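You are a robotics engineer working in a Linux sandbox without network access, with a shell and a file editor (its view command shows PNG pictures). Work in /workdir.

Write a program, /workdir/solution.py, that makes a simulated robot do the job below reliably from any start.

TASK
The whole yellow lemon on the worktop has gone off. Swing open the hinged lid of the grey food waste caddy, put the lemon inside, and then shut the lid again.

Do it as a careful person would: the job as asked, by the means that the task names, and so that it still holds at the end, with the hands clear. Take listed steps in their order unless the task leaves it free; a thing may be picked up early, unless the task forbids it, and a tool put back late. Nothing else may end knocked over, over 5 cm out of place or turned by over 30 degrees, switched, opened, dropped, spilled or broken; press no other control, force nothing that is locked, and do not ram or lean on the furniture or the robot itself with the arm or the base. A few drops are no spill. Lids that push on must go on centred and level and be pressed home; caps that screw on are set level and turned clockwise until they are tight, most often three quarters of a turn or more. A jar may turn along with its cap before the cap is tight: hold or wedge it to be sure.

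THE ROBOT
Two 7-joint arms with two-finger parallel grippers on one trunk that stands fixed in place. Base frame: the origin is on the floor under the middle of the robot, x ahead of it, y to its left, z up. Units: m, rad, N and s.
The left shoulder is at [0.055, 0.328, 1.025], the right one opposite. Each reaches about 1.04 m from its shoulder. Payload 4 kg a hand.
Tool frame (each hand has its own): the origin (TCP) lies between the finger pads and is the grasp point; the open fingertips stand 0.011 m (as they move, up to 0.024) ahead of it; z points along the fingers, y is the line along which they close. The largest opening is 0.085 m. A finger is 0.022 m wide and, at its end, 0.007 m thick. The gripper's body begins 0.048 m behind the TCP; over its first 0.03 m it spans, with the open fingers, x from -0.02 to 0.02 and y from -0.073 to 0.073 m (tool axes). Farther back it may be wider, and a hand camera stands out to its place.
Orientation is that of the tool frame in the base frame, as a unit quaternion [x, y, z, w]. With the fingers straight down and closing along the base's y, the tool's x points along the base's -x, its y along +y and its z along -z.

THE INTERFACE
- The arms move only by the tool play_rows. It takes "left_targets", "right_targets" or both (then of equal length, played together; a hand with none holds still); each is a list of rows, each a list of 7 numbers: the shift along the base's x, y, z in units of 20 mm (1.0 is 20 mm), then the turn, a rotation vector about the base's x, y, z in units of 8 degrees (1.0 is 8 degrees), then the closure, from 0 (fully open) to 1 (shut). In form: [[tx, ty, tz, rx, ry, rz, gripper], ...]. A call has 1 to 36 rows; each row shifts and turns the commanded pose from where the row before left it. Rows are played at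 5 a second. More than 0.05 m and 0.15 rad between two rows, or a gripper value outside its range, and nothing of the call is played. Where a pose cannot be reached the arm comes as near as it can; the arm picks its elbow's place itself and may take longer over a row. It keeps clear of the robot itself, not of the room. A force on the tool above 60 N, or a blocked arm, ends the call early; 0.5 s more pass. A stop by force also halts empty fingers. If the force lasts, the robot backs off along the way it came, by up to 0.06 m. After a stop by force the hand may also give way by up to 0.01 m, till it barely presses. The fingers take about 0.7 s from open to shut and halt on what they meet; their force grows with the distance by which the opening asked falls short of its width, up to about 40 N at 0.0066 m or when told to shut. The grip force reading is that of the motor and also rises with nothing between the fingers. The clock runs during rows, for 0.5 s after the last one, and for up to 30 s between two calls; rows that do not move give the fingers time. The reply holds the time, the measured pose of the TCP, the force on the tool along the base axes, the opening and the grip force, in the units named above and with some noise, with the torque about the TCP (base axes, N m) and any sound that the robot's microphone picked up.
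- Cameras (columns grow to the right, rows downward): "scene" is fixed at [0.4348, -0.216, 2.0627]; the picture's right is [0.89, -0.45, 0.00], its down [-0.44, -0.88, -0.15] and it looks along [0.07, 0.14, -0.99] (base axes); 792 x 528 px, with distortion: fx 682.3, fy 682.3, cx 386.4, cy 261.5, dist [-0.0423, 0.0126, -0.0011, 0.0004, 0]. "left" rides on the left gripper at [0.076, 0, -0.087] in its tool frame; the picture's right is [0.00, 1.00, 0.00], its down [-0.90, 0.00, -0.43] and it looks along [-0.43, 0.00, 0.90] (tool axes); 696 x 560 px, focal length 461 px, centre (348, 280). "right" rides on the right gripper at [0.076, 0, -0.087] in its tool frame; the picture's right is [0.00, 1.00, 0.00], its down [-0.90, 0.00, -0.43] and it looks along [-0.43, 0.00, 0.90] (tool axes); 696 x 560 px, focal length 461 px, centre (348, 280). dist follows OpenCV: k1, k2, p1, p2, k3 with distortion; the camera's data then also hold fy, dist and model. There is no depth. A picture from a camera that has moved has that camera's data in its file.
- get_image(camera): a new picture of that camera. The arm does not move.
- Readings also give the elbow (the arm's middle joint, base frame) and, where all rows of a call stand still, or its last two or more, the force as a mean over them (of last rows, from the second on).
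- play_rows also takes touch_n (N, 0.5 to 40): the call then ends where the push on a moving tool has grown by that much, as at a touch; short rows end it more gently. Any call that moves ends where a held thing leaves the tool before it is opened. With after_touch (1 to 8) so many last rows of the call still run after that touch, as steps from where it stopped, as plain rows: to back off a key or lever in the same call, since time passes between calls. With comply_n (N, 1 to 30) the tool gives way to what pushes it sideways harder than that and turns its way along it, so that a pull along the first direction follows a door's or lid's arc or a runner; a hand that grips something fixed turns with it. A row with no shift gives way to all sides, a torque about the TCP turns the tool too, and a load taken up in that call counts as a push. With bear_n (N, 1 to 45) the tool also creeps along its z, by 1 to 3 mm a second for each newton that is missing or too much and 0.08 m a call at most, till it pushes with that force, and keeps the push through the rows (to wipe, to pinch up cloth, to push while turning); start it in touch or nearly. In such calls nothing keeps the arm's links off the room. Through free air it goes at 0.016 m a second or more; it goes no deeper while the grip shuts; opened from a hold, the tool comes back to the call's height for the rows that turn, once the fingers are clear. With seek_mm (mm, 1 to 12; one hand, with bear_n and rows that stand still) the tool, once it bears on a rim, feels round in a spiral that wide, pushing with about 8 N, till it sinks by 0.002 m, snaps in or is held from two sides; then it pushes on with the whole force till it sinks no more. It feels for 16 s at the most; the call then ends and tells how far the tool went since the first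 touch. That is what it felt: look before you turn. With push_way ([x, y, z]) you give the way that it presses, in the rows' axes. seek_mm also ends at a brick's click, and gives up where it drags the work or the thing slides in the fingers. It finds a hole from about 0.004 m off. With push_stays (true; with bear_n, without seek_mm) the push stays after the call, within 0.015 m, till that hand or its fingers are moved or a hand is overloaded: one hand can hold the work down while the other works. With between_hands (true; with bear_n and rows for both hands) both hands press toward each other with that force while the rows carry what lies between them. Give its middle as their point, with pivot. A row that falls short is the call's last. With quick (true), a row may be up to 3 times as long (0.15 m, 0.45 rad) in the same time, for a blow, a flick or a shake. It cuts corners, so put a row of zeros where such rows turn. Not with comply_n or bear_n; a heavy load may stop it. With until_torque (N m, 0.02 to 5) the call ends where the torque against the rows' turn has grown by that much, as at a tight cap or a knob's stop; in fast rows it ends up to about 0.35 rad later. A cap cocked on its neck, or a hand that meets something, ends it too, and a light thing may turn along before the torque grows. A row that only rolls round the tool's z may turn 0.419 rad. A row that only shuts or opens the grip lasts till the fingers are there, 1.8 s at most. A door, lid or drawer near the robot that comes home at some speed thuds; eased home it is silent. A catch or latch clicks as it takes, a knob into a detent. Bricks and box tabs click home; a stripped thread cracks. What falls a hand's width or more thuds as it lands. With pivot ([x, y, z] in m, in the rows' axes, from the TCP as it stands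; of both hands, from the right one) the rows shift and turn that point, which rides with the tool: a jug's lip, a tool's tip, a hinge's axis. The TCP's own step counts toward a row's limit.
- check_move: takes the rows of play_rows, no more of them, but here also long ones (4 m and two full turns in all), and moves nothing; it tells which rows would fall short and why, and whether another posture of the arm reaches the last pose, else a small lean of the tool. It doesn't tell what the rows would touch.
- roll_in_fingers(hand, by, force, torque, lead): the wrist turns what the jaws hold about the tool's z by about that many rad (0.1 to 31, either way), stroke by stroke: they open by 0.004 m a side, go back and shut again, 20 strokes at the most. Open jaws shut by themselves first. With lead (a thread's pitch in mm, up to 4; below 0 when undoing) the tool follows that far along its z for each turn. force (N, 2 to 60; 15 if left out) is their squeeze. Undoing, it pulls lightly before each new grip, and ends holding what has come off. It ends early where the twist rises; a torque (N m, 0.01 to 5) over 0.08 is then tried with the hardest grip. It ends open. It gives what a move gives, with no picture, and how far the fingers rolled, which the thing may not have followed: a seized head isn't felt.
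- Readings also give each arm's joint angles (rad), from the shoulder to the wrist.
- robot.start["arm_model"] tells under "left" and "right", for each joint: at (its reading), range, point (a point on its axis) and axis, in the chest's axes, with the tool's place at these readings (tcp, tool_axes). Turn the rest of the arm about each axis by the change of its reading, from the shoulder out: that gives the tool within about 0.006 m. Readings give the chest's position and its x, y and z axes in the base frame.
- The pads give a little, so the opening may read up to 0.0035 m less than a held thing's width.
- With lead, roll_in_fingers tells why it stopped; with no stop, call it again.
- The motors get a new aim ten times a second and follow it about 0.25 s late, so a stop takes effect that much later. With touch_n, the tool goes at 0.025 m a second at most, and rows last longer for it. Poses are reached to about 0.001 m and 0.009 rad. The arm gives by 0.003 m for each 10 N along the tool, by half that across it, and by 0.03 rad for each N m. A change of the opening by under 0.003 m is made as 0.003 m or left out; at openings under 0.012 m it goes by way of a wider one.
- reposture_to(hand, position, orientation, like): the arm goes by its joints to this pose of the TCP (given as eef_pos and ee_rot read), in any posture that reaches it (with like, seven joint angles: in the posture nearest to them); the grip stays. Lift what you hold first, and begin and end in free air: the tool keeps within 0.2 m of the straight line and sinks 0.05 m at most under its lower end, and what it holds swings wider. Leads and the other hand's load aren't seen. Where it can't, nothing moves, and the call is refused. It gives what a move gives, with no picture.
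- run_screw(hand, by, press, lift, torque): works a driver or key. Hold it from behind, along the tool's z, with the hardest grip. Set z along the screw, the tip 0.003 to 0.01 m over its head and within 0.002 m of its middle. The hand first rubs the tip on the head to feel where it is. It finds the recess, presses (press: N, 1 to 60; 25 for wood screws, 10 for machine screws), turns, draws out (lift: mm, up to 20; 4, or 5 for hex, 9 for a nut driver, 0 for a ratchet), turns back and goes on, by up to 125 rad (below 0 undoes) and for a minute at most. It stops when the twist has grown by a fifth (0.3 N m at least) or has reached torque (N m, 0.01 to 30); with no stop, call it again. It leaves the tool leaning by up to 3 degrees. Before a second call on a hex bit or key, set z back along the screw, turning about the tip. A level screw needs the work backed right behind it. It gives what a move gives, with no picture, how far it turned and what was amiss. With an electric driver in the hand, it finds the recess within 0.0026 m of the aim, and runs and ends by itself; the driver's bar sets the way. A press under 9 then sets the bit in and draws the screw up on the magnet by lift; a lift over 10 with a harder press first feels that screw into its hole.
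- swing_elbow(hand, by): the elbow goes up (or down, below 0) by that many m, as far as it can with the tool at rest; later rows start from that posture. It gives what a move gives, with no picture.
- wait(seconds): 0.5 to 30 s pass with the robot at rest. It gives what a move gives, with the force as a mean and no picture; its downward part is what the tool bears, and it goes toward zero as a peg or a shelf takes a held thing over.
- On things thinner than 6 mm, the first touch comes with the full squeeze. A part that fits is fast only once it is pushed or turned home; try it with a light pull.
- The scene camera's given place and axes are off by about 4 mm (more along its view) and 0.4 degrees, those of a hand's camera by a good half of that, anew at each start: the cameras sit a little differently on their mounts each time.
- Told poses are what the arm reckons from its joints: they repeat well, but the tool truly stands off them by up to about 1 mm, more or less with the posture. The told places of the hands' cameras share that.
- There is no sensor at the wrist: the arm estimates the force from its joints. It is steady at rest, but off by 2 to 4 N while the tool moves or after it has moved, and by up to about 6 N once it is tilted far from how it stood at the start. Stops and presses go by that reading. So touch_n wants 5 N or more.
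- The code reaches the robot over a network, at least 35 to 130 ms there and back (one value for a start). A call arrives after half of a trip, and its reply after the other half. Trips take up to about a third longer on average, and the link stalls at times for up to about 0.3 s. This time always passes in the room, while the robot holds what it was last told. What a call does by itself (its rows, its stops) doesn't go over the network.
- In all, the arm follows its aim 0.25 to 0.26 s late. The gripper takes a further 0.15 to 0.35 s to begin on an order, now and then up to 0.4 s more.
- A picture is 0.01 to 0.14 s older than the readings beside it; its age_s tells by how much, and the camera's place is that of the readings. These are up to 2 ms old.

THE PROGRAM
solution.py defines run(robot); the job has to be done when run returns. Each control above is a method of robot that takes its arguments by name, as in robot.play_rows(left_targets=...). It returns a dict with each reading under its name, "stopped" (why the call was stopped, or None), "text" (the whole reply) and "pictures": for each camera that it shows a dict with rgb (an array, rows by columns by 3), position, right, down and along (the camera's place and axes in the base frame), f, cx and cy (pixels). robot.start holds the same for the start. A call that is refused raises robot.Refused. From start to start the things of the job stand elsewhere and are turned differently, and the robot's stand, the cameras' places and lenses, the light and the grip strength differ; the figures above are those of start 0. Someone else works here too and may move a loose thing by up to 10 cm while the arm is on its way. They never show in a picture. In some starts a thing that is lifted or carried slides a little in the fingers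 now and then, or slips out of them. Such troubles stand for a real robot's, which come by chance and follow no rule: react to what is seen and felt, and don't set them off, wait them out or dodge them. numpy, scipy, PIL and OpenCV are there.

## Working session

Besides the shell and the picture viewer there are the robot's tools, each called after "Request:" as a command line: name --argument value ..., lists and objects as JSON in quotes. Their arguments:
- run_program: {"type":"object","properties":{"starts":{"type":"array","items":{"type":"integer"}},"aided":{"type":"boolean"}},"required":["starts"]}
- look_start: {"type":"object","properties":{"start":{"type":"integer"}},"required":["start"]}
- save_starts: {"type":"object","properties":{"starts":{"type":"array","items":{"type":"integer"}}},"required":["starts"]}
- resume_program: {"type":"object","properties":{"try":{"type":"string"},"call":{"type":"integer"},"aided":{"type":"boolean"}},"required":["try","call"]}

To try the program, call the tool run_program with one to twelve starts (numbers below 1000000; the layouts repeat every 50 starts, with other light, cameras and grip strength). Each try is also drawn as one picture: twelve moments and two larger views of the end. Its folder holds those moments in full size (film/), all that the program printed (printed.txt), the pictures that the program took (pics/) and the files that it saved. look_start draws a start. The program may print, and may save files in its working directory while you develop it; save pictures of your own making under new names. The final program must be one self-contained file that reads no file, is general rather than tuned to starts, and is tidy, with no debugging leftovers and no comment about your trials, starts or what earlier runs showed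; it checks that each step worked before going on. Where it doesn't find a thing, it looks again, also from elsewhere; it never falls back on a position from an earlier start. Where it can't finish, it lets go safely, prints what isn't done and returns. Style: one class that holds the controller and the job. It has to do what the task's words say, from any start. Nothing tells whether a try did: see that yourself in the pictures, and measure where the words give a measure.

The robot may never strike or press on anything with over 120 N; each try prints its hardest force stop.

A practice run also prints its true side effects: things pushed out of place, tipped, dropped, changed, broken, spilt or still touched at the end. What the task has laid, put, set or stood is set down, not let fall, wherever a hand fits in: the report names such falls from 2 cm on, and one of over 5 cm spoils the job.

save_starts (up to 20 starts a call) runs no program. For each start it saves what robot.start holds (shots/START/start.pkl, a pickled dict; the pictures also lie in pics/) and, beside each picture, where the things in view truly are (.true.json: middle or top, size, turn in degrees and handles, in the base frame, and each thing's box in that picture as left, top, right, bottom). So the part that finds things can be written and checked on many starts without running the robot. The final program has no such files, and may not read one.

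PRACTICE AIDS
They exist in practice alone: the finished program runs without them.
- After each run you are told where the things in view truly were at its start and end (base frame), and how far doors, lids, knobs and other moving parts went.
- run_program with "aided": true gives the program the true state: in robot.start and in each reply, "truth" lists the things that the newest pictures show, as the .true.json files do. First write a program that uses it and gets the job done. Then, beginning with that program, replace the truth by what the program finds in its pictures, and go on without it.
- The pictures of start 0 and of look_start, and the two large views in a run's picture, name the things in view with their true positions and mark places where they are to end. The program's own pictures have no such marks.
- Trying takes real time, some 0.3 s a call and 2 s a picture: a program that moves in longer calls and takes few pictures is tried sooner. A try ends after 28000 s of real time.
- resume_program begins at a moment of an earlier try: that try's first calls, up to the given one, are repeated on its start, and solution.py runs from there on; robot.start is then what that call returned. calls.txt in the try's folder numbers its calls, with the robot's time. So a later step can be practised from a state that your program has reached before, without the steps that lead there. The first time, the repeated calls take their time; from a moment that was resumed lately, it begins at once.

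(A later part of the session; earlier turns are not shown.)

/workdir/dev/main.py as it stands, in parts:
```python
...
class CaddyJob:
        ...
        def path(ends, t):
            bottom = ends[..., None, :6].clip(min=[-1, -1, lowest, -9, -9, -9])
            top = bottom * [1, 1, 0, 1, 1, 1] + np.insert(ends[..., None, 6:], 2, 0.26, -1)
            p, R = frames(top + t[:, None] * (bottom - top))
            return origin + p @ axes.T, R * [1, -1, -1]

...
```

Request:
run_program --starts '[257,296,299,284,297,276,278,266,267,273,288,291]' --aided false

```text
start 257: the program ran to its end; ended at 178 s after 73 calls; force stops 0; side effects: none; picture: runs/048_start257/film.png
truly, at the start (base frame, m): food waste caddy lid middle [0.424, -0.526, 1.096], turned to -0.0 degrees (shut 0.0, open 108.0); lemon middle [0.669, -0.226, 0.928]; food waste caddy middle [0.424, -0.527, 0.995], turned 144.0 degrees; food waste caddy handle middle [0.368, -0.602, 1.054], turned to -94.0 degrees (shut -94.0, open 94.0); sponge middle [0.414, -0.824, 0.914]
truly, at the end (base frame, m): food waste caddy lid middle [0.417, -0.532, 1.096], turned to -0.0 degrees (shut 0.0, open 108.0); food waste caddy middle [0.417, -0.534, 0.995], turned 146.0 degrees; food waste caddy handle middle [0.363, -0.61, 1.054], turned to -94.0 degrees (shut -94.0, open 94.0)
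truly, parts that move: food waste caddy lid turns from 0 (shut) to 108 (open) degrees: -0 at the start, -0 to 108 on the way, -0 at the end; food waste caddy handle turns from -94 (shut) to 94 (open) degrees: -94 at the start, -94 to -94 on the way, -94 at the end; pause button slides from 3 (shut) to 0 (open) mm: -0 at the start, -0 to -0 on the way, -0 at the end; spray rocker turns from 12 (shut) to 0 (open) degrees: 0 at the start, 0 to 0 on the way, 0 at the end; spray head slides from 0 (shut) to 150 (open) mm: -0 at the start, -0 to -0 on the way, -0 at the end; tap spout turns from -29 (shut) to 75 (open) degrees: -29.3 at the start, -29.3 to -29.3 on the way, -29.3 at the end; strainer knob slides from 0 (shut) to 4 (open) mm: 0 at the start, 0 to 0 on the way, 0 at the end
Done: the lemon lies in the caddy and the lid is shut.

start 296: the program ran to its end; ended at 182 s after 70 calls; force stops 0; side effects: none; picture: runs/048_start296/film.png
truly, at the start (base frame, m): food waste caddy lid middle [0.605, -0.162, 1.095], turned to -0.0 degrees (shut 0.0, open 108.0); lemon middle [0.847, 0.124, 0.928]; food waste caddy middle [0.604, -0.161, 0.994], turned 48.0 degrees; food waste caddy handle middle [0.534, -0.098, 1.053], turned to -94.0 degrees (shut -94.0, open 94.0); sponge middle [0.697, -0.47, 0.914]; greasy plate middle [0.442, -0.682, 0.91], turned -135.0 degrees
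truly, at the end (base frame, m): food waste caddy lid middle [0.594, -0.152, 1.095], turned to -0.0 degrees (shut 0.0, open 108.0); dish cloth middle [0.11, -0.797, 0.901], its own corners [[0.111, -0.601, 0.901], [-0.08, -0.788, 0.902], [0.106, -0.984, 0.901], [0.297, -0.797, 0.903]], 100% lying open; greasy plate middle [0.442, -0.682, 0.91], turned -135.0 degrees
truly, parts that move: food waste caddy lid turns from 0 (shut) to 108 (open) degrees: -0 at the start, -0 to 108 on the way, -0 at the end; food waste caddy handle turns from -94 (shut) to 94 (open) degrees: -94 at the start, -94 to -94 on the way, -94 at the end; spray rocker turns from 12 (shut) to 0 (open) degrees: 0 at the start, 0 to 0 on the way, 0 at the end; spray head slides from 0 (shut) to 150 (open) mm: -0 at the start, -0 to -0 on the way, -0 at the end
Done: the lemon lies in the caddy and the lid is shut.

start 299: the program ran to its end; ended at 208 s after 83 calls; force stops 0; side effects: none; picture: runs/048_start299/film.png
truly, at the start (base frame, m): food waste caddy lid middle [0.645, -0.342, 1.095], turned to -0.0 degrees (shut 0.0, open 108.0); lemon middle [0.594, 0.346, 0.928]; food waste caddy middle [0.645, -0.341, 0.994], turned 1.0 degrees; food waste caddy handle middle [0.643, -0.247, 1.053], turned to -94.0 degrees (shut -94.0, open 94.0)
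truly, at the end (base frame, m): food waste caddy lid middle [0.618, -0.253, 1.095], turned to -0.0 degrees (shut 0.0, open 108.0); lemon middle [0.661, -0.268, 0.932]; food waste caddy middle [0.618, -0.252, 0.994], turned 1.0 degrees
truly, parts that move: food waste caddy lid turns from 0 (shut) to 108 (open) degrees: -0 at the start, -0 to 108 on the way, -0 at the end; food waste caddy handle turns from -94 (shut) to 94 (open) degrees: -94 at the start, -94 to -94 on the way, -94 at the end; spray rocker turns from 12 (shut) to 0 (open) degrees: 0 at the start, 0 to 0 on the way, 0 at the end; spray head slides from 0 (shut) to 150 (open) mm: -0 at the start, -0 to -0 on the way, -0 at the end
Done: the lemon lies in the caddy and the lid is shut.

start 284: the program ran to its end; ended at 257 s after 104 calls; force stops 0; side effects: none; picture: runs/048_start284/film.png
truly, at the start (base frame, m): food waste caddy lid middle [0.649, -0.269, 1.095], turned to -0.0 degrees (shut 0.0, open 108.0); lemon middle [0.694, 0.409, 0.928]; food waste caddy middle [0.65, -0.269, 0.994], turned -102.0 degrees; food waste caddy handle middle [0.742, -0.288, 1.053], turned to -94.0 degrees (shut -94.0, open 94.0)
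truly, at the end (base frame, m): food waste caddy lid middle [0.638, -0.329, 1.095], turned to -0.0 degrees (shut 0.0, open 108.0); lemon middle [0.64, -0.291, 0.932]; food waste caddy middle [0.639, -0.329, 0.994], turned -99.0 degrees
truly, parts that move: food waste caddy lid turns from 0 (shut) to 108 (open) degrees: -0 at the start, -0 to 108 on the way, -0 at the end; food waste caddy handle turns from -94 (shut) to 94 (open) degrees: -94 at the start, -94 to -94 on the way, -94 at the end; spray rocker turns from 12 (shut) to 0 (open) degrees: 0 at the start, 0 to 0 on the way, 0 at the end; spray head slides from 0 (shut) to 150 (open) mm: -0 at the start, -0 to -0 on the way, -0 at the end; pause button slides from 3 (shut) to 0 (open) mm: -0 at the start, -0 to -0 on the way, -0 at the end; top drawer slides from 0 (shut) to 475 (open) mm: 0 at the start, 0 to 0 on the way, 0 at the end; strainer knob slides from 0 (shut) to 4 (open) mm: 0 at the start, 0 to 0 on the way, 0 at the end
Done: the lemon lies in the caddy and the lid is shut.

start 297: the program ran to its end; ended at 187 s after 82 calls; force stops 0; side effects: none; picture: runs/048_start297/film.png
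truly, at the start (base frame, m): food waste caddy lid middle [0.541, -0.395, 1.095], turned to -0.0 degrees (shut 0.0, open 108.0); lemon middle [0.555, -0.042, 0.928]; food waste caddy middle [0.54, -0.395, 0.994], turned 95.0 degrees; food waste caddy handle middle [0.447, -0.403, 1.053], turned to -94.0 degrees (shut -94.0, open 94.0)
truly, at the end (base frame, m): food waste caddy lid middle [0.598, -0.446, 1.095], turned to -0.0 degrees (shut 0.0, open 108.0); food waste caddy middle [0.597, -0.446, 0.994], turned 89.0 degrees
truly, parts that move: food waste caddy lid turns from 0 (shut) to 108 (open) degrees: -0 at the start, -0 to 108 on the way, -0 at the end; food waste caddy handle turns from -94 (shut) to 94 (open) degrees: -94 at the start, -94 to -94 on the way, -94 at the end
Done: the lemon lies in the caddy and the lid is shut.

start 276: the program ran to its end; ended at 181 s after 70 calls; force stops 0; side effects: none; picture: runs/048_start276/film.png
truly, at the start (base frame, m): food waste caddy lid middle [0.691, -0.221, 1.096], turned to -0.0 degrees (shut 0.0, open 108.0); lemon middle [0.592, 0.04, 0.928]; food waste caddy middle [0.691, -0.221, 0.995], turned 94.0 degrees; food waste caddy handle middle [0.597, -0.227, 1.053], turned to -94.0 degrees (shut -94.0, open 94.0)
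truly, at the end (base frame, m): food waste caddy lid middle [0.686, -0.224, 1.096], turned to -0.0 degrees (shut 0.0, open 108.0); lemon middle [0.722, -0.275, 0.934]; food waste caddy middle [0.686, -0.224, 0.995], turned 93.0 degrees
truly, parts that move: food waste caddy lid turns from 0 (shut) to 108 (open) degrees: -0 at the start, -0 to 108 on the way, -0 at the end; food waste caddy handle turns from -94 (shut) to 94 (open) degrees: -94 at the start, -94 to -94 on the way, -94 at the end; spray head slides from 0 (shut) to 150 (open) mm: -0 at the start, -0 to -0 on the way, -0 at the end; tap lever turns from 0 (shut) to 24 (open) degrees: 0 at the start, 0 to 0 on the way, 0 at the end; tap temperature collar turns from 0 (shut) to 80 (open) degrees: 0 at the start, 0 to 0 on the way, 0 at the end
Done: the lemon lies in the caddy and the lid is shut.

start 278: the program ran to its end; ended at 169 s after 68 calls; force stops 0; side effects: none; picture: runs/048_start278/film.png
truly, at the start (base frame, m): food waste caddy lid middle [0.667, -0.286, 1.095], turned to -0.0 degrees (shut 0.0, open 108.0); lemon middle [0.64, 0.354, 0.928]; food waste caddy middle [0.666, -0.286, 0.994], turned 116.0 degrees; food waste caddy handle middle [0.582, -0.327, 1.053], turned to -94.0 degrees (shut -94.0, open 94.0)
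truly, at the end (base frame, m): food waste caddy lid middle [0.66, -0.289, 1.095], turned to -0.0 degrees (shut 0.0, open 108.0); lemon middle [0.659, -0.291, 0.932]; food waste caddy middle [0.659, -0.289, 0.994], turned 116.0 degrees
truly, parts that move: food waste caddy lid turns from 0 (shut) to 108 (open) degrees: -0 at the start, -0 to 108 on the way, -0 at the end; food waste caddy handle turns from -94 (shut) to 94 (open) degrees: -94 at the start, -94 to -94 on the way, -94 at the end; spray head slides from 0 (shut) to 150 (open) mm: -0 at the start, -0 to -0 on the way, -0 at the end
Done: the lemon lies in the caddy and the lid is shut.

start 266: the program ran to its end; ended at 185 s after 71 calls; force stops 0; side effects: none; picture: runs/048_start266/film.png
truly, at the start (base frame, m): food waste caddy lid middle [0.655, -0.069, 1.095], turned to -0.0 degrees (shut 0.0, open 108.0); lemon middle [0.683, 0.112, 0.928]; food waste caddy middle [0.654, -0.069, 0.994], turned 98.0 degrees; food waste caddy handle middle [0.561, -0.083, 1.053], turned to -94.0 degrees (shut -94.0, open 94.0)
truly, at the end (base frame, m): food waste caddy lid middle [0.651, -0.068, 1.095], turned to -0.0 degrees (shut 0.0, open 108.0); lemon middle [0.669, -0.079, 0.932]; food waste caddy middle [0.65, -0.068, 0.994], turned 98.0 degrees
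truly, parts that move: food waste caddy lid turns from 0 (shut) to 108 (open) degrees: -0 at the start, -0 to 108 on the way, -0 at the end; food waste caddy handle turns from -94 (shut) to 94 (open) degrees: -94 at the start, -94 to -94 on the way, -94 at the end; strainer knob slides from 0 (shut) to 4 (open) mm: 0 at the start, 0 to 0 on the way, 0 at the end
Done: the lemon lies in the caddy and the lid is shut.

start 267: the program ran to its end; ended at 177 s after 67 calls; force stops 0; side effects: none; picture: runs/048_start267/film.png
truly, at the start (base frame, m): food waste caddy lid middle [0.645, -0.15, 1.095], turned to -0.0 degrees (shut 0.0, open 108.0); lemon middle [0.619, 0.309, 0.928]; food waste caddy middle [0.644, -0.15, 0.994], turned 78.0 degrees; food waste caddy handle middle [0.553, -0.13, 1.053], turned to -94.0 degrees (shut -94.0, open 94.0)
truly, at the end (base frame, m): food waste caddy lid middle [0.639, -0.15, 1.095], turned to -0.0 degrees (shut 0.0, open 108.0); lemon middle [0.662, -0.157, 0.932]
truly, parts that move: food waste caddy lid turns from 0 (shut) to 108 (open) degrees: -0 at the start, -0 to 108 on the way, -0 at the end; food waste caddy handle turns from -94 (shut) to 94 (open) degrees: -94 at the start, -94 to -94 on the way, -94 at the end
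Done: the lemon lies in the caddy and the lid is shut.

start 273: the program ran to its end; ended at 179 s after 68 calls; force stops 0; side effects: none; picture: runs/048_start273/film.png
truly, at the start (base frame, m): food waste caddy lid middle [0.709, -0.222, 1.095], turned to -0.0 degrees (shut 0.0, open 108.0); lemon middle [0.737, 0.393, 0.928]; food waste caddy middle [0.71, -0.222, 0.994], turned -65.0 degrees
truly, at the end (base frame, m): food waste caddy lid middle [0.719, -0.213, 1.095], turned to -0.0 degrees (shut 0.0, open 108.0); lemon middle [0.767, -0.244, 0.932]; food waste caddy middle [0.72, -0.213, 0.994], turned -66.0 degrees
truly, parts that move: food waste caddy lid turns from 0 (shut) to 108 (open) degrees: -0 at the start, -0 to 108 on the way, -0 at the end; food waste caddy handle turns from -94 (shut) to 94 (open) degrees: -94 at the start, -94 to -94 on the way, -94 at the end; spray rocker turns from 12 (shut) to 0 (open) degrees: 0 at the start, 0 to 0 on the way, 0 at the end; spray head slides from 0 (shut) to 150 (open) mm: -0 at the start, -0 to -0 on the way, -0 at the end; tap spout turns from -29 (shut) to 75 (open) degrees: -29.3 at the start, -29.3 to -29.3 on the way, -29.3 at the end; toaster browning dial turns from 0 (shut) to 250 (open) degrees: 100 at the start, 100 to 100 on the way, 100 at the end
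Done: the lemon lies in the caddy and the lid is shut.

start 288: the program ran to its end; ended at 175 s after 67 calls; force stops 0; side effects: none; picture: runs/048_start288/film.png
truly, at the start (base frame, m): food waste caddy lid middle [0.672, -0.281, 1.095], turned to -0.0 degrees (shut 0.0, open 108.0); lemon middle [0.687, -0.048, 0.928]; food waste caddy middle [0.671, -0.28, 0.994], turned 37.0 degrees; food waste caddy handle middle [0.614, -0.205, 1.053], turned to -94.0 degrees (shut -94.0, open 94.0)
truly, at the end (base frame, m): food waste caddy lid middle [0.668, -0.276, 1.095], turned to -0.0 degrees (shut 0.0, open 108.0); food waste caddy middle [0.667, -0.275, 0.994], turned 37.0 degrees
truly, parts that move: food waste caddy lid turns from 0 (shut) to 108 (open) degrees: -0 at the start, -0 to 108 on the way, -0 at the end; food waste caddy handle turns from -94 (shut) to 94 (open) degrees: -94 at the start, -94 to -94 on the way, -94 at the end; spray rocker turns from 12 (shut) to 0 (open) degrees: 0 at the start, 0 to 0 on the way, 0 at the end; spray head slides from 0 (shut) to 150 (open) mm: -0 at the start, -0 to -0 on the way, -0 at the end; strainer knob slides from 0 (shut) to 4 (open) mm: 0 at the start, 0 to 0 on the way, 0 at the end
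Done: the lemon lies in the caddy and the lid is shut.

start 291: the program ran to its end; ended at 152 s after 66 calls; force stops 0; side effects: none; picture: runs/048_start291/film.png
truly, at the start (base frame, m): food waste caddy lid middle [0.454, -0.555, 1.095], turned to -0.0 degrees (shut 0.0, open 108.0); lemon middle [0.532, -0.339, 0.928]; food waste caddy middle [0.455, -0.555, 0.994], turned -97.0 degrees; food waste caddy handle middle [0.548, -0.567, 1.053], turned to -94.0 degrees (shut -94.0, open 94.0); sponge middle [0.449, -0.859, 0.914]
truly, at the end (base frame, m): food waste caddy lid middle [0.455, -0.555, 1.095], turned to -0.0 degrees (shut 0.0, open 108.0); food waste caddy middle [0.456, -0.555, 0.994], turned -97.0 degrees; food waste caddy handle middle [0.549, -0.567, 1.053], turned to -94.0 degrees (shut -94.0, open 94.0); sponge middle [0.449, -0.859, 0.914]
truly, parts that move: food waste caddy lid turns from 0 (shut) to 108 (open) degrees: -0 at the start, -0 to 108 on the way, -0 at the end; food waste caddy handle turns from -94 (shut) to 94 (open) degrees: -94 at the start, -94 to -94 on the way, -94 at the end; pause button slides from 3 (shut) to 0 (open) mm: -0 at the start, -0 to -0 on the way, -0 at the end; spray rocker turns from 12 (shut) to 0 (open) degrees: 0 at the start, 0 to 0 on the way, 0 at the end; spray head slides from 0 (shut) to 150 (open) mm: -0 at the start, -0 to -0 on the way, -0 at the end; tap spout turns from -29 (shut) to 75 (open) degrees: -29.3 at the start, -29.3 to -29.3 on the way, -29.3 at the end
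Done: the lemon lies in the caddy and the lid is shut.
```

```bash
cd /workdir; ls runs/048_start257 runs/048_start257/pics | head -70; sed -n 1,200p runs/048_start257/calls.txt | cut -c1-110 | sed -n 30,75p
```

```text
runs/048_start257:
calls.txt
film
film.png
pics
printed.txt
solution.py

runs/048_start257/pics:
000_left.json
000_left.png
000_right.json
000_right.png
000_scene.json
000_scene.png
007_scene.json
007_scene.png
010_right.json
010_right.png
012_right.json
012_right.png
014_right.json
014_right.png
017_right.json
017_right.png
019_right.json
019_right.png
036_right.json
036_right.png
039_scene.json
039_scene.png
045_right.json
045_right.png
047_right.json
047_right.png
055_right.json
055_right.png
064_right.json
064_right.png
067_right.json
067_right.png
070_right.json
070_right.png
072_right.json
072_right.png
075_right.json
075_right.png
077_right.json
077_right.png
092_right.json
092_right.png
095_scene.json
095_scene.png
30 82.3 s play_rows
31 87.1 s play_rows
32 88.6 s swing_elbow
33 88.7 s get_image
34 90.2 s play_rows
35 90.3 s get_image
36 91.2 s play_rows
37 94.0 s play_rows
38 96.3 s play_rows
39 98.1 s play_rows
40 104.0 s play_rows
41 104.1 s get_image
42 109.3 s play_rows
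43 114.1 s play_rows
44 115.7 s play_rows
45 117.3 s play_rows
46 121.7 s play_rows
47 123.3 s play_rows
48 123.4 s get_image
49 129.5 s play_rows
50 129.6 s get_image
51 133.3 s play_rows
52 134.7 s swing_elbow
53 134.8 s get_image
54 136.0 s play_rows
55 136.1 s get_image
56 137.2 s play_rows
57 137.3 s get_image
58 138.5 s play_rows
59 138.6 s get_image
60 140.5 s play_rows
61 141.9 s play_rows
62 144.2 s play_rows
63 149.2 s play_rows
64 154.3 s play_rows
65 159.1 s play_rows
66 163.9 s play_rows
67 165.9 s play_rows
68 167.9 s play_rows
69 169.3 s play_rows
70 171.2 s play_rows
71 171.2 s get_image
72 177.9 s play_rows
73 178.0 s get_image
```

View /workdir/runs/048_start297/film.png

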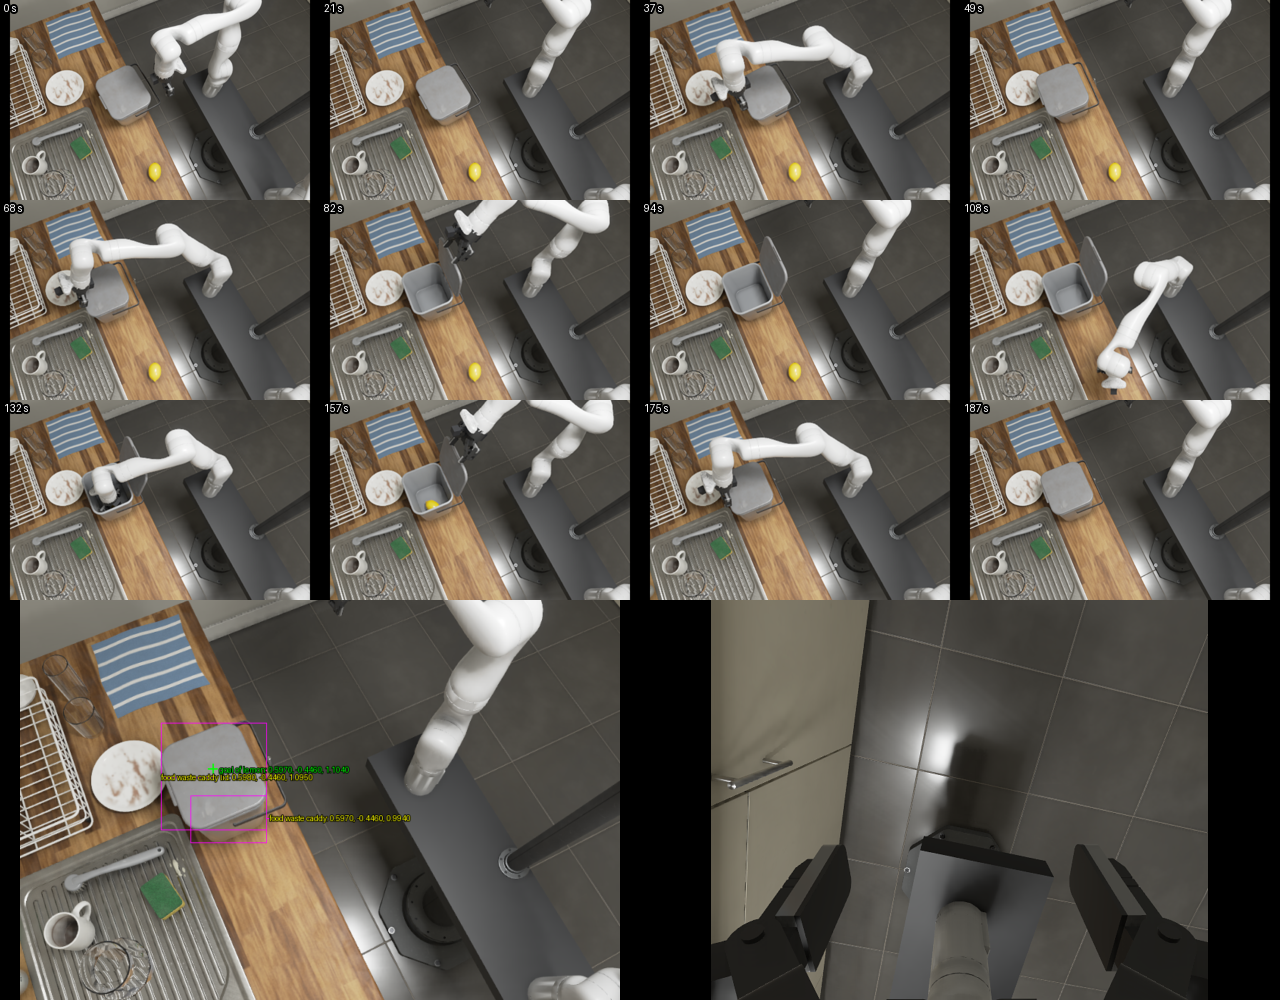

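```bash
cd /workdir; cat > dev/proof.py <<'EOF'
import sys, glob, os, cv2, numpy as np
def yellow(im):
    b,g,r=np.moveaxis(im.astype(np.float32),-1,0)
    return ((g-b-np.abs(r-g))/(np.maximum(r,g)+15)>0.36).sum()
tiles=[]
for d in sorted(glob.glob('runs/%s_start*'%sys.argv[1])):
    pics=sorted(glob.glob(d+'/pics/*.png'))
    # hand picture after release: the 7th hand picture from the end (then 5 tab looks and 1 check)
    hands=[p for p in pics if 'scene' not in p]
    a=cv2.imread(hands[-7]); b=cv2.imread([p for p in pics if 'scene' in p][-1])
    a=cv2.resize(a,(250,200)); b=cv2.resize(b,(300,200))
    t=np.hstack([a,b]); cv2.putText(t,d.split('start')[1]+' '+os.path.basename(hands[-7]),(3,15),0,.5,(0,255,0),1)
    tiles.append(t)
while len(tiles)%3: tiles.append(np.zeros_like(tiles[0]))
cv2.imwrite('dev/proof_%s.png'%sys.argv[1],np.vstack([np.hstack(tiles[i:i+3]) for i in range(0,len(tiles),3)]))
EOF
python dev/proof.py 048; cat runs/048_*/printed.txt | sort | uniq -c
```

```text
     12 Done: the lemon lies in the caddy and the lid is shut.
```

View /workdir/dev/proof_048.png

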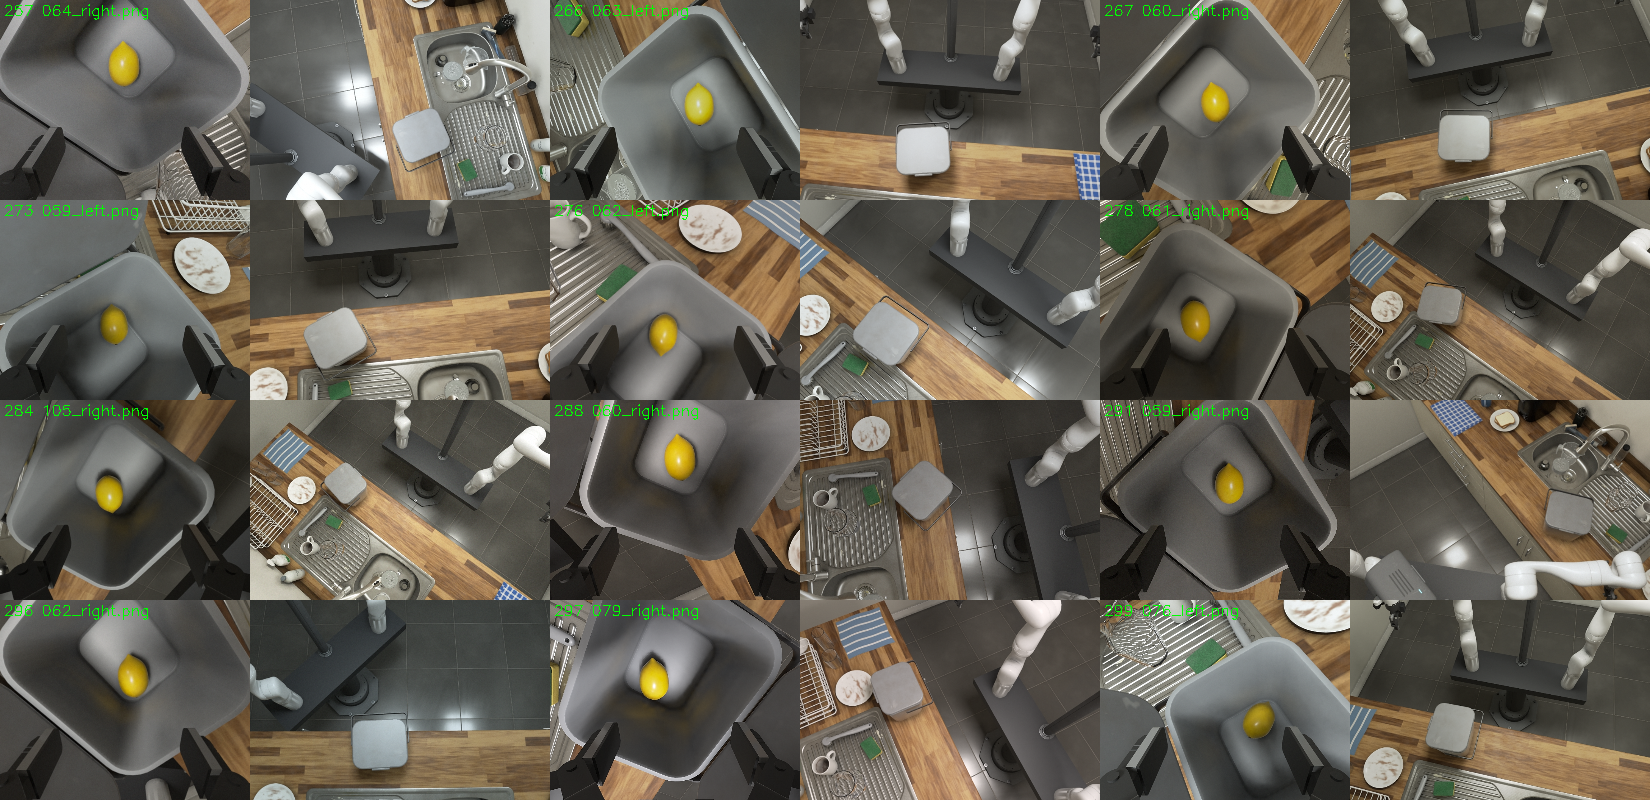

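Request:
run_program --starts '[300,301,302,303,304,305,306,308,309,310,311,312]' --aided false

```text
start 300: the program ran to its end; ended at 178 s after 70 calls; force stops 0; side effects: none; picture: runs/049_start300/film.png
truly, at the start (base frame, m): food waste caddy lid middle [0.578, -0.186, 1.095], turned to -0.0 degrees (shut 0.0, open 108.0); lemon middle [0.528, 0.049, 0.928]; food waste caddy middle [0.577, -0.186, 0.994], turned 118.0 degrees; food waste caddy handle middle [0.494, -0.23, 1.053], turned to -94.0 degrees (shut -94.0, open 94.0)
truly, at the end (base frame, m): food waste caddy lid middle [0.566, -0.188, 1.095], turned to -0.0 degrees (shut 0.0, open 108.0); lemon middle [0.577, -0.206, 0.932]; food waste caddy middle [0.565, -0.188, 0.994], turned 118.0 degrees
truly, parts that move: food waste caddy lid turns from 0 (shut) to 108 (open) degrees: -0 at the start, -0 to 108 on the way, -0 at the end; food waste caddy handle turns from -94 (shut) to 94 (open) degrees: -94 at the start, -94 to -94 on the way, -94 at the end; pause button slides from 3 (shut) to 0 (open) mm: -0 at the start, -0 to -0 on the way, -0 at the end; spray rocker turns from 12 (shut) to 0 (open) degrees: 0 at the start, 0 to 0 on the way, 0 at the end; spray head slides from 0 (shut) to 150 (open) mm: -0 at the start, -0 to -0 on the way, -0 at the end; tap spout turns from -29 (shut) to 75 (open) degrees: -29.3 at the start, -29.3 to -29.3 on the way, -29.3 at the end
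Done: the lemon lies in the caddy and the lid is shut.

start 301: the program ran to its end; ended at 189 s after 72 calls; force stops 0; side effects: none; picture: runs/049_start301/film.png
truly, at the start (base frame, m): food waste caddy lid middle [0.71, -0.321, 1.095], turned to -0.0 degrees (shut 0.0, open 108.0); lemon middle [0.617, 0.178, 0.928]; food waste caddy middle [0.71, -0.32, 0.994], turned 7.0 degrees; food waste caddy handle middle [0.698, -0.227, 1.053], turned to -94.0 degrees (shut -94.0, open 94.0)
truly, at the end (base frame, m): food waste caddy lid middle [0.704, -0.311, 1.095], turned to -0.0 degrees (shut 0.0, open 108.0); lemon middle [0.699, -0.292, 0.932]; food waste caddy middle [0.704, -0.31, 0.994], turned 8.0 degrees
truly, parts that move: food waste caddy lid turns from 0 (shut) to 108 (open) degrees: -0 at the start, -0 to 108 on the way, -0 at the end; food waste caddy handle turns from -94 (shut) to 94 (open) degrees: -94 at the start, -94 to -94 on the way, -94 at the end
Done: the lemon lies in the caddy and the lid is shut.

start 302: the program ran to its end; ended at 224 s after 89 calls; force stops 0; side effects: none; picture: runs/049_start302/film.png
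truly, at the start (base frame, m): food waste caddy lid middle [0.649, 0.057, 1.095], turned to -0.0 degrees (shut 0.0, open 108.0); lemon middle [0.606, 0.3, 0.928]; food waste caddy middle [0.649, 0.058, 0.994], turned -3.0 degrees; food waste caddy handle middle [0.654, 0.152, 1.053], turned to -94.0 degrees (shut -94.0, open 94.0)
truly, at the end (base frame, m): food waste caddy lid middle [0.648, 0.071, 1.095], turned to -0.0 degrees (shut 0.0, open 108.0); lemon middle [0.649, 0.081, 0.932]; food waste caddy middle [0.648, 0.072, 0.994], turned -2.0 degrees
truly, parts that move: food waste caddy lid turns from 0 (shut) to 108 (open) degrees: -0 at the start, -0 to 108 on the way, -0 at the end; food waste caddy handle turns from -94 (shut) to 94 (open) degrees: -94 at the start, -94 to -94 on the way, -94 at the end; spray rocker turns from 12 (shut) to 0 (open) degrees: 0 at the start, 0 to 0 on the way, 0 at the end; spray head slides from 0 (shut) to 150 (open) mm: -0 at the start, -0 to -0 on the way, -0 at the end; pause button slides from 3 (shut) to 0 (open) mm: -0 at the start, -0 to -0 on the way, -0 at the end
Done: the lemon lies in the caddy and the lid is shut.

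start 303: the program ran to its end; ended at 177 s after 69 calls; force stops 0; side effects: none; picture: runs/049_start303/film.png
truly, at the start (base frame, m): food waste caddy lid middle [0.603, -0.206, 1.095], turned to -0.0 degrees (shut 0.0, open 108.0); lemon middle [0.715, 0.252, 0.928]; food waste caddy middle [0.604, -0.206, 0.994], turned -65.0 degrees; food waste caddy handle middle [0.689, -0.167, 1.053], turned to -94.0 degrees (shut -94.0, open 94.0); sponge middle [0.875, -0.34, 0.914]
truly, at the end (base frame, m): food waste caddy lid middle [0.614, -0.201, 1.095], turned to -0.0 degrees (shut 0.0, open 108.0); lemon middle [0.631, -0.209, 0.932]; food waste caddy middle [0.615, -0.201, 0.994], turned -66.0 degrees
truly, parts that move: food waste caddy lid turns from 0 (shut) to 108 (open) degrees: -0 at the start, -0 to 108 on the way, -0 at the end; food waste caddy handle turns from -94 (shut) to 94 (open) degrees: -94 at the start, -94 to -94 on the way, -94 at the end; pause button slides from 3 (shut) to 0 (open) mm: -0 at the start, -0 to -0 on the way, -0 at the end; spray rocker turns from 12 (shut) to 0 (open) degrees: 0 at the start, 0 to 0 on the way, 0 at the end; spray head slides from 0 (shut) to 150 (open) mm: -0 at the start, -0 to -0 on the way, -0 at the end; tap spout turns from -29 (shut) to 75 (open) degrees: -29.3 at the start, -29.3 to -29.3 on the way, -29.3 at the end
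Done: the lemon lies in the caddy and the lid is shut.

start 304: the program ran to its end; ended at 171 s after 68 calls; force stops 0; side effects: none; picture: runs/049_start304/film.png
truly, at the start (base frame, m): food waste caddy lid middle [0.662, -0.244, 1.095], turned to -0.0 degrees (shut 0.0, open 108.0); lemon middle [0.725, 0.184, 0.928]; food waste caddy middle [0.663, -0.243, 0.994], turned -45.0 degrees; food waste caddy handle middle [0.729, -0.177, 1.053], turned to -94.0 degrees (shut -94.0, open 94.0)
truly, at the end (base frame, m): food waste caddy lid middle [0.668, -0.236, 1.097], turned to -0.0 degrees (shut 0.0, open 108.0); lemon middle [0.672, -0.262, 0.933]; food waste caddy middle [0.669, -0.235, 0.995], turned -46.0 degrees
truly, parts that move: food waste caddy lid turns from 0 (shut) to 108 (open) degrees: -0 at the start, -0 to 108 on the way, -0 at the end; food waste caddy handle turns from -94 (shut) to 94 (open) degrees: -94 at the start, -94 to -94 on the way, -94 at the end; pause button slides from 3 (shut) to 0 (open) mm: -0 at the start, -0 to -0 on the way, -0 at the end; spray rocker turns from 12 (shut) to 0 (open) degrees: 0 at the start, 0 to 0 on the way, 0 at the end; spray head slides from 0 (shut) to 150 (open) mm: -0 at the start, -0 to -0 on the way, -0 at the end; tap spout turns from -29 (shut) to 75 (open) degrees: -29.3 at the start, -29.3 to -29.3 on the way, -29.3 at the end; strainer knob slides from 0 (shut) to 4 (open) mm: 0 at the start, 0 to 0 on the way, 0 at the end
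Done: the lemon lies in the caddy and the lid is shut.

start 305: the program ran to its end; ended at 172 s after 68 calls; force stops 0; side effects: none; picture: runs/049_start305/film.png
truly, at the start (base frame, m): food waste caddy lid middle [0.584, -0.307, 1.095], turned to -0.0 degrees (shut 0.0, open 108.0); lemon middle [0.538, 0.221, 0.928]; food waste caddy middle [0.583, -0.306, 0.994], turned 31.0 degrees; food waste caddy handle middle [0.534, -0.226, 1.053], turned to -94.0 degrees (shut -94.0, open 94.0)
truly, at the end (base frame, m): food waste caddy lid middle [0.579, -0.295, 1.095], turned to -0.0 degrees (shut 0.0, open 108.0); lemon middle [0.569, -0.315, 0.932]; food waste caddy middle [0.578, -0.294, 0.994], turned 30.0 degrees
truly, parts that move: food waste caddy lid turns from 0 (shut) to 108 (open) degrees: -0 at the start, -0 to 108 on the way, -0 at the end; food waste caddy handle turns from -94 (shut) to 94 (open) degrees: -94 at the start, -94 to -94 on the way, -94 at the end; spray rocker turns from 12 (shut) to 0 (open) degrees: 0 at the start, 0 to 0 on the way, 0 at the end; spray head slides from 0 (shut) to 150 (open) mm: -0 at the start, -0 to -0 on the way, -0 at the end; pause button slides from 3 (shut) to 0 (open) mm: -0 at the start, -0 to -0 on the way, -0 at the end
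Done: the lemon lies in the caddy and the lid is shut.

start 306: the program ran to its end; ended at 178 s after 70 calls; force stops 0; side effects: none; picture: runs/049_start306/film.png
truly, at the start (base frame, m): food waste caddy lid middle [0.606, -0.361, 1.095], turned to -0.0 degrees (shut 0.0, open 108.0); lemon middle [0.601, 0.109, 0.928]; food waste caddy middle [0.607, -0.362, 0.994], turned -127.0 degrees; food waste caddy handle middle [0.682, -0.418, 1.053], turned to -94.0 degrees (shut -94.0, open 94.0)
truly, at the end (base frame, m): food waste caddy lid middle [0.622, -0.377, 1.095], turned to -0.0 degrees (shut 0.0, open 108.0); lemon middle [0.596, -0.394, 0.932]; food waste caddy middle [0.623, -0.378, 0.994], turned -126.0 degrees
truly, parts that move: food waste caddy lid turns from 0 (shut) to 108 (open) degrees: -0 at the start, -0 to 108 on the way, -0 at the end; food waste caddy handle turns from -94 (shut) to 94 (open) degrees: -94 at the start, -94 to -94 on the way, -94 at the end
Done: the lemon lies in the caddy and the lid is shut.

start 308: the program ran to its end; ended at 190 s after 79 calls; force stops 0; side effects: none; picture: runs/049_start308/film.png
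truly, at the start (base frame, m): food waste caddy lid middle [0.678, -0.261, 1.095], turned to -0.0 degrees (shut 0.0, open 108.0); lemon middle [0.701, 0.103, 0.928]; food waste caddy middle [0.679, -0.261, 0.994], turned -70.0 degrees; food waste caddy handle middle [0.767, -0.23, 1.053], turned to -94.0 degrees (shut -94.0, open 94.0)
truly, at the end (base frame, m): food waste caddy lid middle [0.685, -0.26, 1.095], turned to -0.0 degrees (shut 0.0, open 108.0); lemon middle [0.686, -0.288, 0.932]
truly, parts that move: food waste caddy lid turns from 0 (shut) to 108 (open) degrees: -0 at the start, -0 to 108 on the way, -0 at the end; food waste caddy handle turns from -94 (shut) to 94 (open) degrees: -94 at the start, -94 to -94 on the way, -94 at the end; spray head slides from 0 (shut) to 150 (open) mm: -0 at the start, -0 to -0 on the way, -0 at the end; strainer knob slides from 0 (shut) to 4 (open) mm: 0 at the start, 0 to 0 on the way, 0 at the end; pause button slides from 3 (shut) to 0 (open) mm: -0 at the start, -0 to -0 on the way, -0 at the end; spray rocker turns from 12 (shut) to 0 (open) degrees: 0 at the start, 0 to 0 on the way, 0 at the end; tap spout turns from -29 (shut) to 75 (open) degrees: -29.3 at the start, -29.3 to -29.3 on the way, -29.3 at the end
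Done: the lemon lies in the caddy and the lid is shut.

start 309: the program ran to its end; ended at 244 s after 92 calls; force stops 0; side effects: none; picture: runs/049_start309/film.png
truly, at the start (base frame, m): food waste caddy lid middle [0.672, -0.411, 1.096], turned to -0.0 degrees (shut 0.0, open 108.0); lemon middle [0.632, 0.069, 0.928]; food waste caddy middle [0.673, -0.41, 0.995], turned 7.0 degrees
truly, at the end (base frame, m): food waste caddy lid middle [0.669, -0.394, 1.095], turned to -0.0 degrees (shut 0.0, open 108.0); lemon middle [0.644, -0.398, 0.932]; food waste caddy middle [0.669, -0.393, 0.994], turned 9.0 degrees
truly, parts that move: food waste caddy lid turns from 0 (shut) to 108 (open) degrees: -0 at the start, -0 to 108 on the way, -0 at the end; food waste caddy handle turns from -94 (shut) to 94 (open) degrees: -94 at the start, -94 to -94 on the way, -94 at the end; pause button slides from 3 (shut) to 0 (open) mm: -0 at the start, -0 to -0 on the way, -0 at the end; spray rocker turns from 12 (shut) to 0 (open) degrees: 0 at the start, 0 to 0 on the way, 0 at the end; spray head slides from 0 (shut) to 150 (open) mm: -0 at the start, -0 to -0 on the way, -0 at the end
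Done: the lemon lies in the caddy and the lid is shut.

start 310: the program ran to its end; ended at 194 s after 73 calls; force stops 0; side effects: none; picture: runs/049_start310/film.png
truly, at the start (base frame, m): food waste caddy lid middle [0.616, -0.091, 1.096], turned to -0.0 degrees (shut 0.0, open 108.0); lemon middle [0.553, 0.35, 0.928]; food waste caddy middle [0.618, -0.091, 0.995], turned -127.0 degrees; food waste caddy handle middle [0.692, -0.148, 1.054], turned to -94.0 degrees (shut -94.0, open 94.0)
truly, at the end (base frame, m): food waste caddy lid middle [0.625, -0.1, 1.097], turned to -0.0 degrees (shut 0.0, open 108.0); lemon middle [0.628, -0.134, 0.933]; food waste caddy middle [0.627, -0.099, 0.995], turned -127.0 degrees
truly, parts that move: food waste caddy lid turns from 0 (shut) to 108 (open) degrees: -0 at the start, -0 to 108 on the way, -0 at the end; food waste caddy handle turns from -94 (shut) to 94 (open) degrees: -94 at the start, -94 to -94 on the way, -94 at the end; spray head slides from 0 (shut) to 150 (open) mm: -0 at the start, -0 to -0 on the way, -0 at the end; tap spout turns from -29 (shut) to 75 (open) degrees: -29.3 at the start, -29.3 to -29.3 on the way, -29.3 at the end; spray rocker turns from 12 (shut) to 0 (open) degrees: 0 at the start, 0 to 0 on the way, 0 at the end; pause button slides from 3 (shut) to 0 (open) mm: -0 at the start, -0 to -0 on the way, -0 at the end
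Done: the lemon lies in the caddy and the lid is shut.

start 311: the program ran to its end; ended at 173 s after 69 calls; force stops 0; side effects: none; picture: runs/049_start311/film.png
truly, at the start (base frame, m): food waste caddy lid middle [0.568, -0.121, 1.095], turned to -0.0 degrees (shut 0.0, open 108.0); lemon middle [0.607, 0.331, 0.928]; food waste caddy middle [0.569, -0.12, 0.994], turned -49.0 degrees; food waste caddy handle middle [0.64, -0.059, 1.053], turned to -94.0 degrees (shut -94.0, open 94.0)
truly, at the end (base frame, m): food waste caddy lid middle [0.572, -0.119, 1.095], turned to -0.0 degrees (shut 0.0, open 108.0); lemon middle [0.576, -0.137, 0.932]; food waste caddy middle [0.573, -0.118, 0.994], turned -49.0 degrees
truly, parts that move: food waste caddy lid turns from 0 (shut) to 108 (open) degrees: -0 at the start, -0 to 108 on the way, -0 at the end; food waste caddy handle turns from -94 (shut) to 94 (open) degrees: -94 at the start, -94 to -94 on the way, -94 at the end; pause button slides from 3 (shut) to 0 (open) mm: -0 at the start, -0 to -0 on the way, -0 at the end; spray rocker turns from 12 (shut) to 0 (open) degrees: 0 at the start, 0 to 0 on the way, 0 at the end; spray head slides from 0 (shut) to 150 (open) mm: -0 at the start, -0 to -0 on the way, -0 at the end; tap spout turns from -29 (shut) to 75 (open) degrees: -29.3 at the start, -29.3 to -29.3 on the way, -29.3 at the end; toaster browning dial turns from 0 (shut) to 250 (open) degrees: 100 at the start, 100 to 100 on the way, 100 at the end; strainer knob slides from 0 (shut) to 4 (open) mm: 0 at the start, 0 to 0 on the way, 0 at the end
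Done: the lemon lies in the caddy and the lid is shut.

start 312: the program ran to its end; ended at 176 s after 70 calls; force stops 0; side effects: none; picture: runs/049_start312/film.png
truly, at the start (base frame, m): food waste caddy lid middle [0.586, -0.25, 1.095], turned to -0.0 degrees (shut 0.0, open 108.0); lemon middle [0.492, 0.137, 0.928]; food waste caddy middle [0.586, -0.249, 0.994], turned 28.0 degrees; food waste caddy handle middle [0.541, -0.167, 1.053], turned to -94.0 degrees (shut -94.0, open 94.0)
truly, at the end (base frame, m): food waste caddy lid middle [0.58, -0.236, 1.095], turned to -0.0 degrees (shut 0.0, open 108.0); lemon middle [0.574, -0.232, 0.932]
truly, parts that move: food waste caddy lid turns from 0 (shut) to 108 (open) degrees: -0 at the start, -0 to 108 on the way, -0 at the end; food waste caddy handle turns from -94 (shut) to 94 (open) degrees: -94 at the start, -94 to -94 on the way, -94 at the end; spray rocker turns from 12 (shut) to 0 (open) degrees: 0 at the start, 0 to 0 on the way, 0 at the end; spray head slides from 0 (shut) to 150 (open) mm: -0 at the start, -0 to -0 on the way, -0 at the end; pause button slides from 3 (shut) to 0 (open) mm: -0 at the start, -0 to -0 on the way, -0 at the end
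Done: the lemon lies in the caddy and the lid is shut.
```

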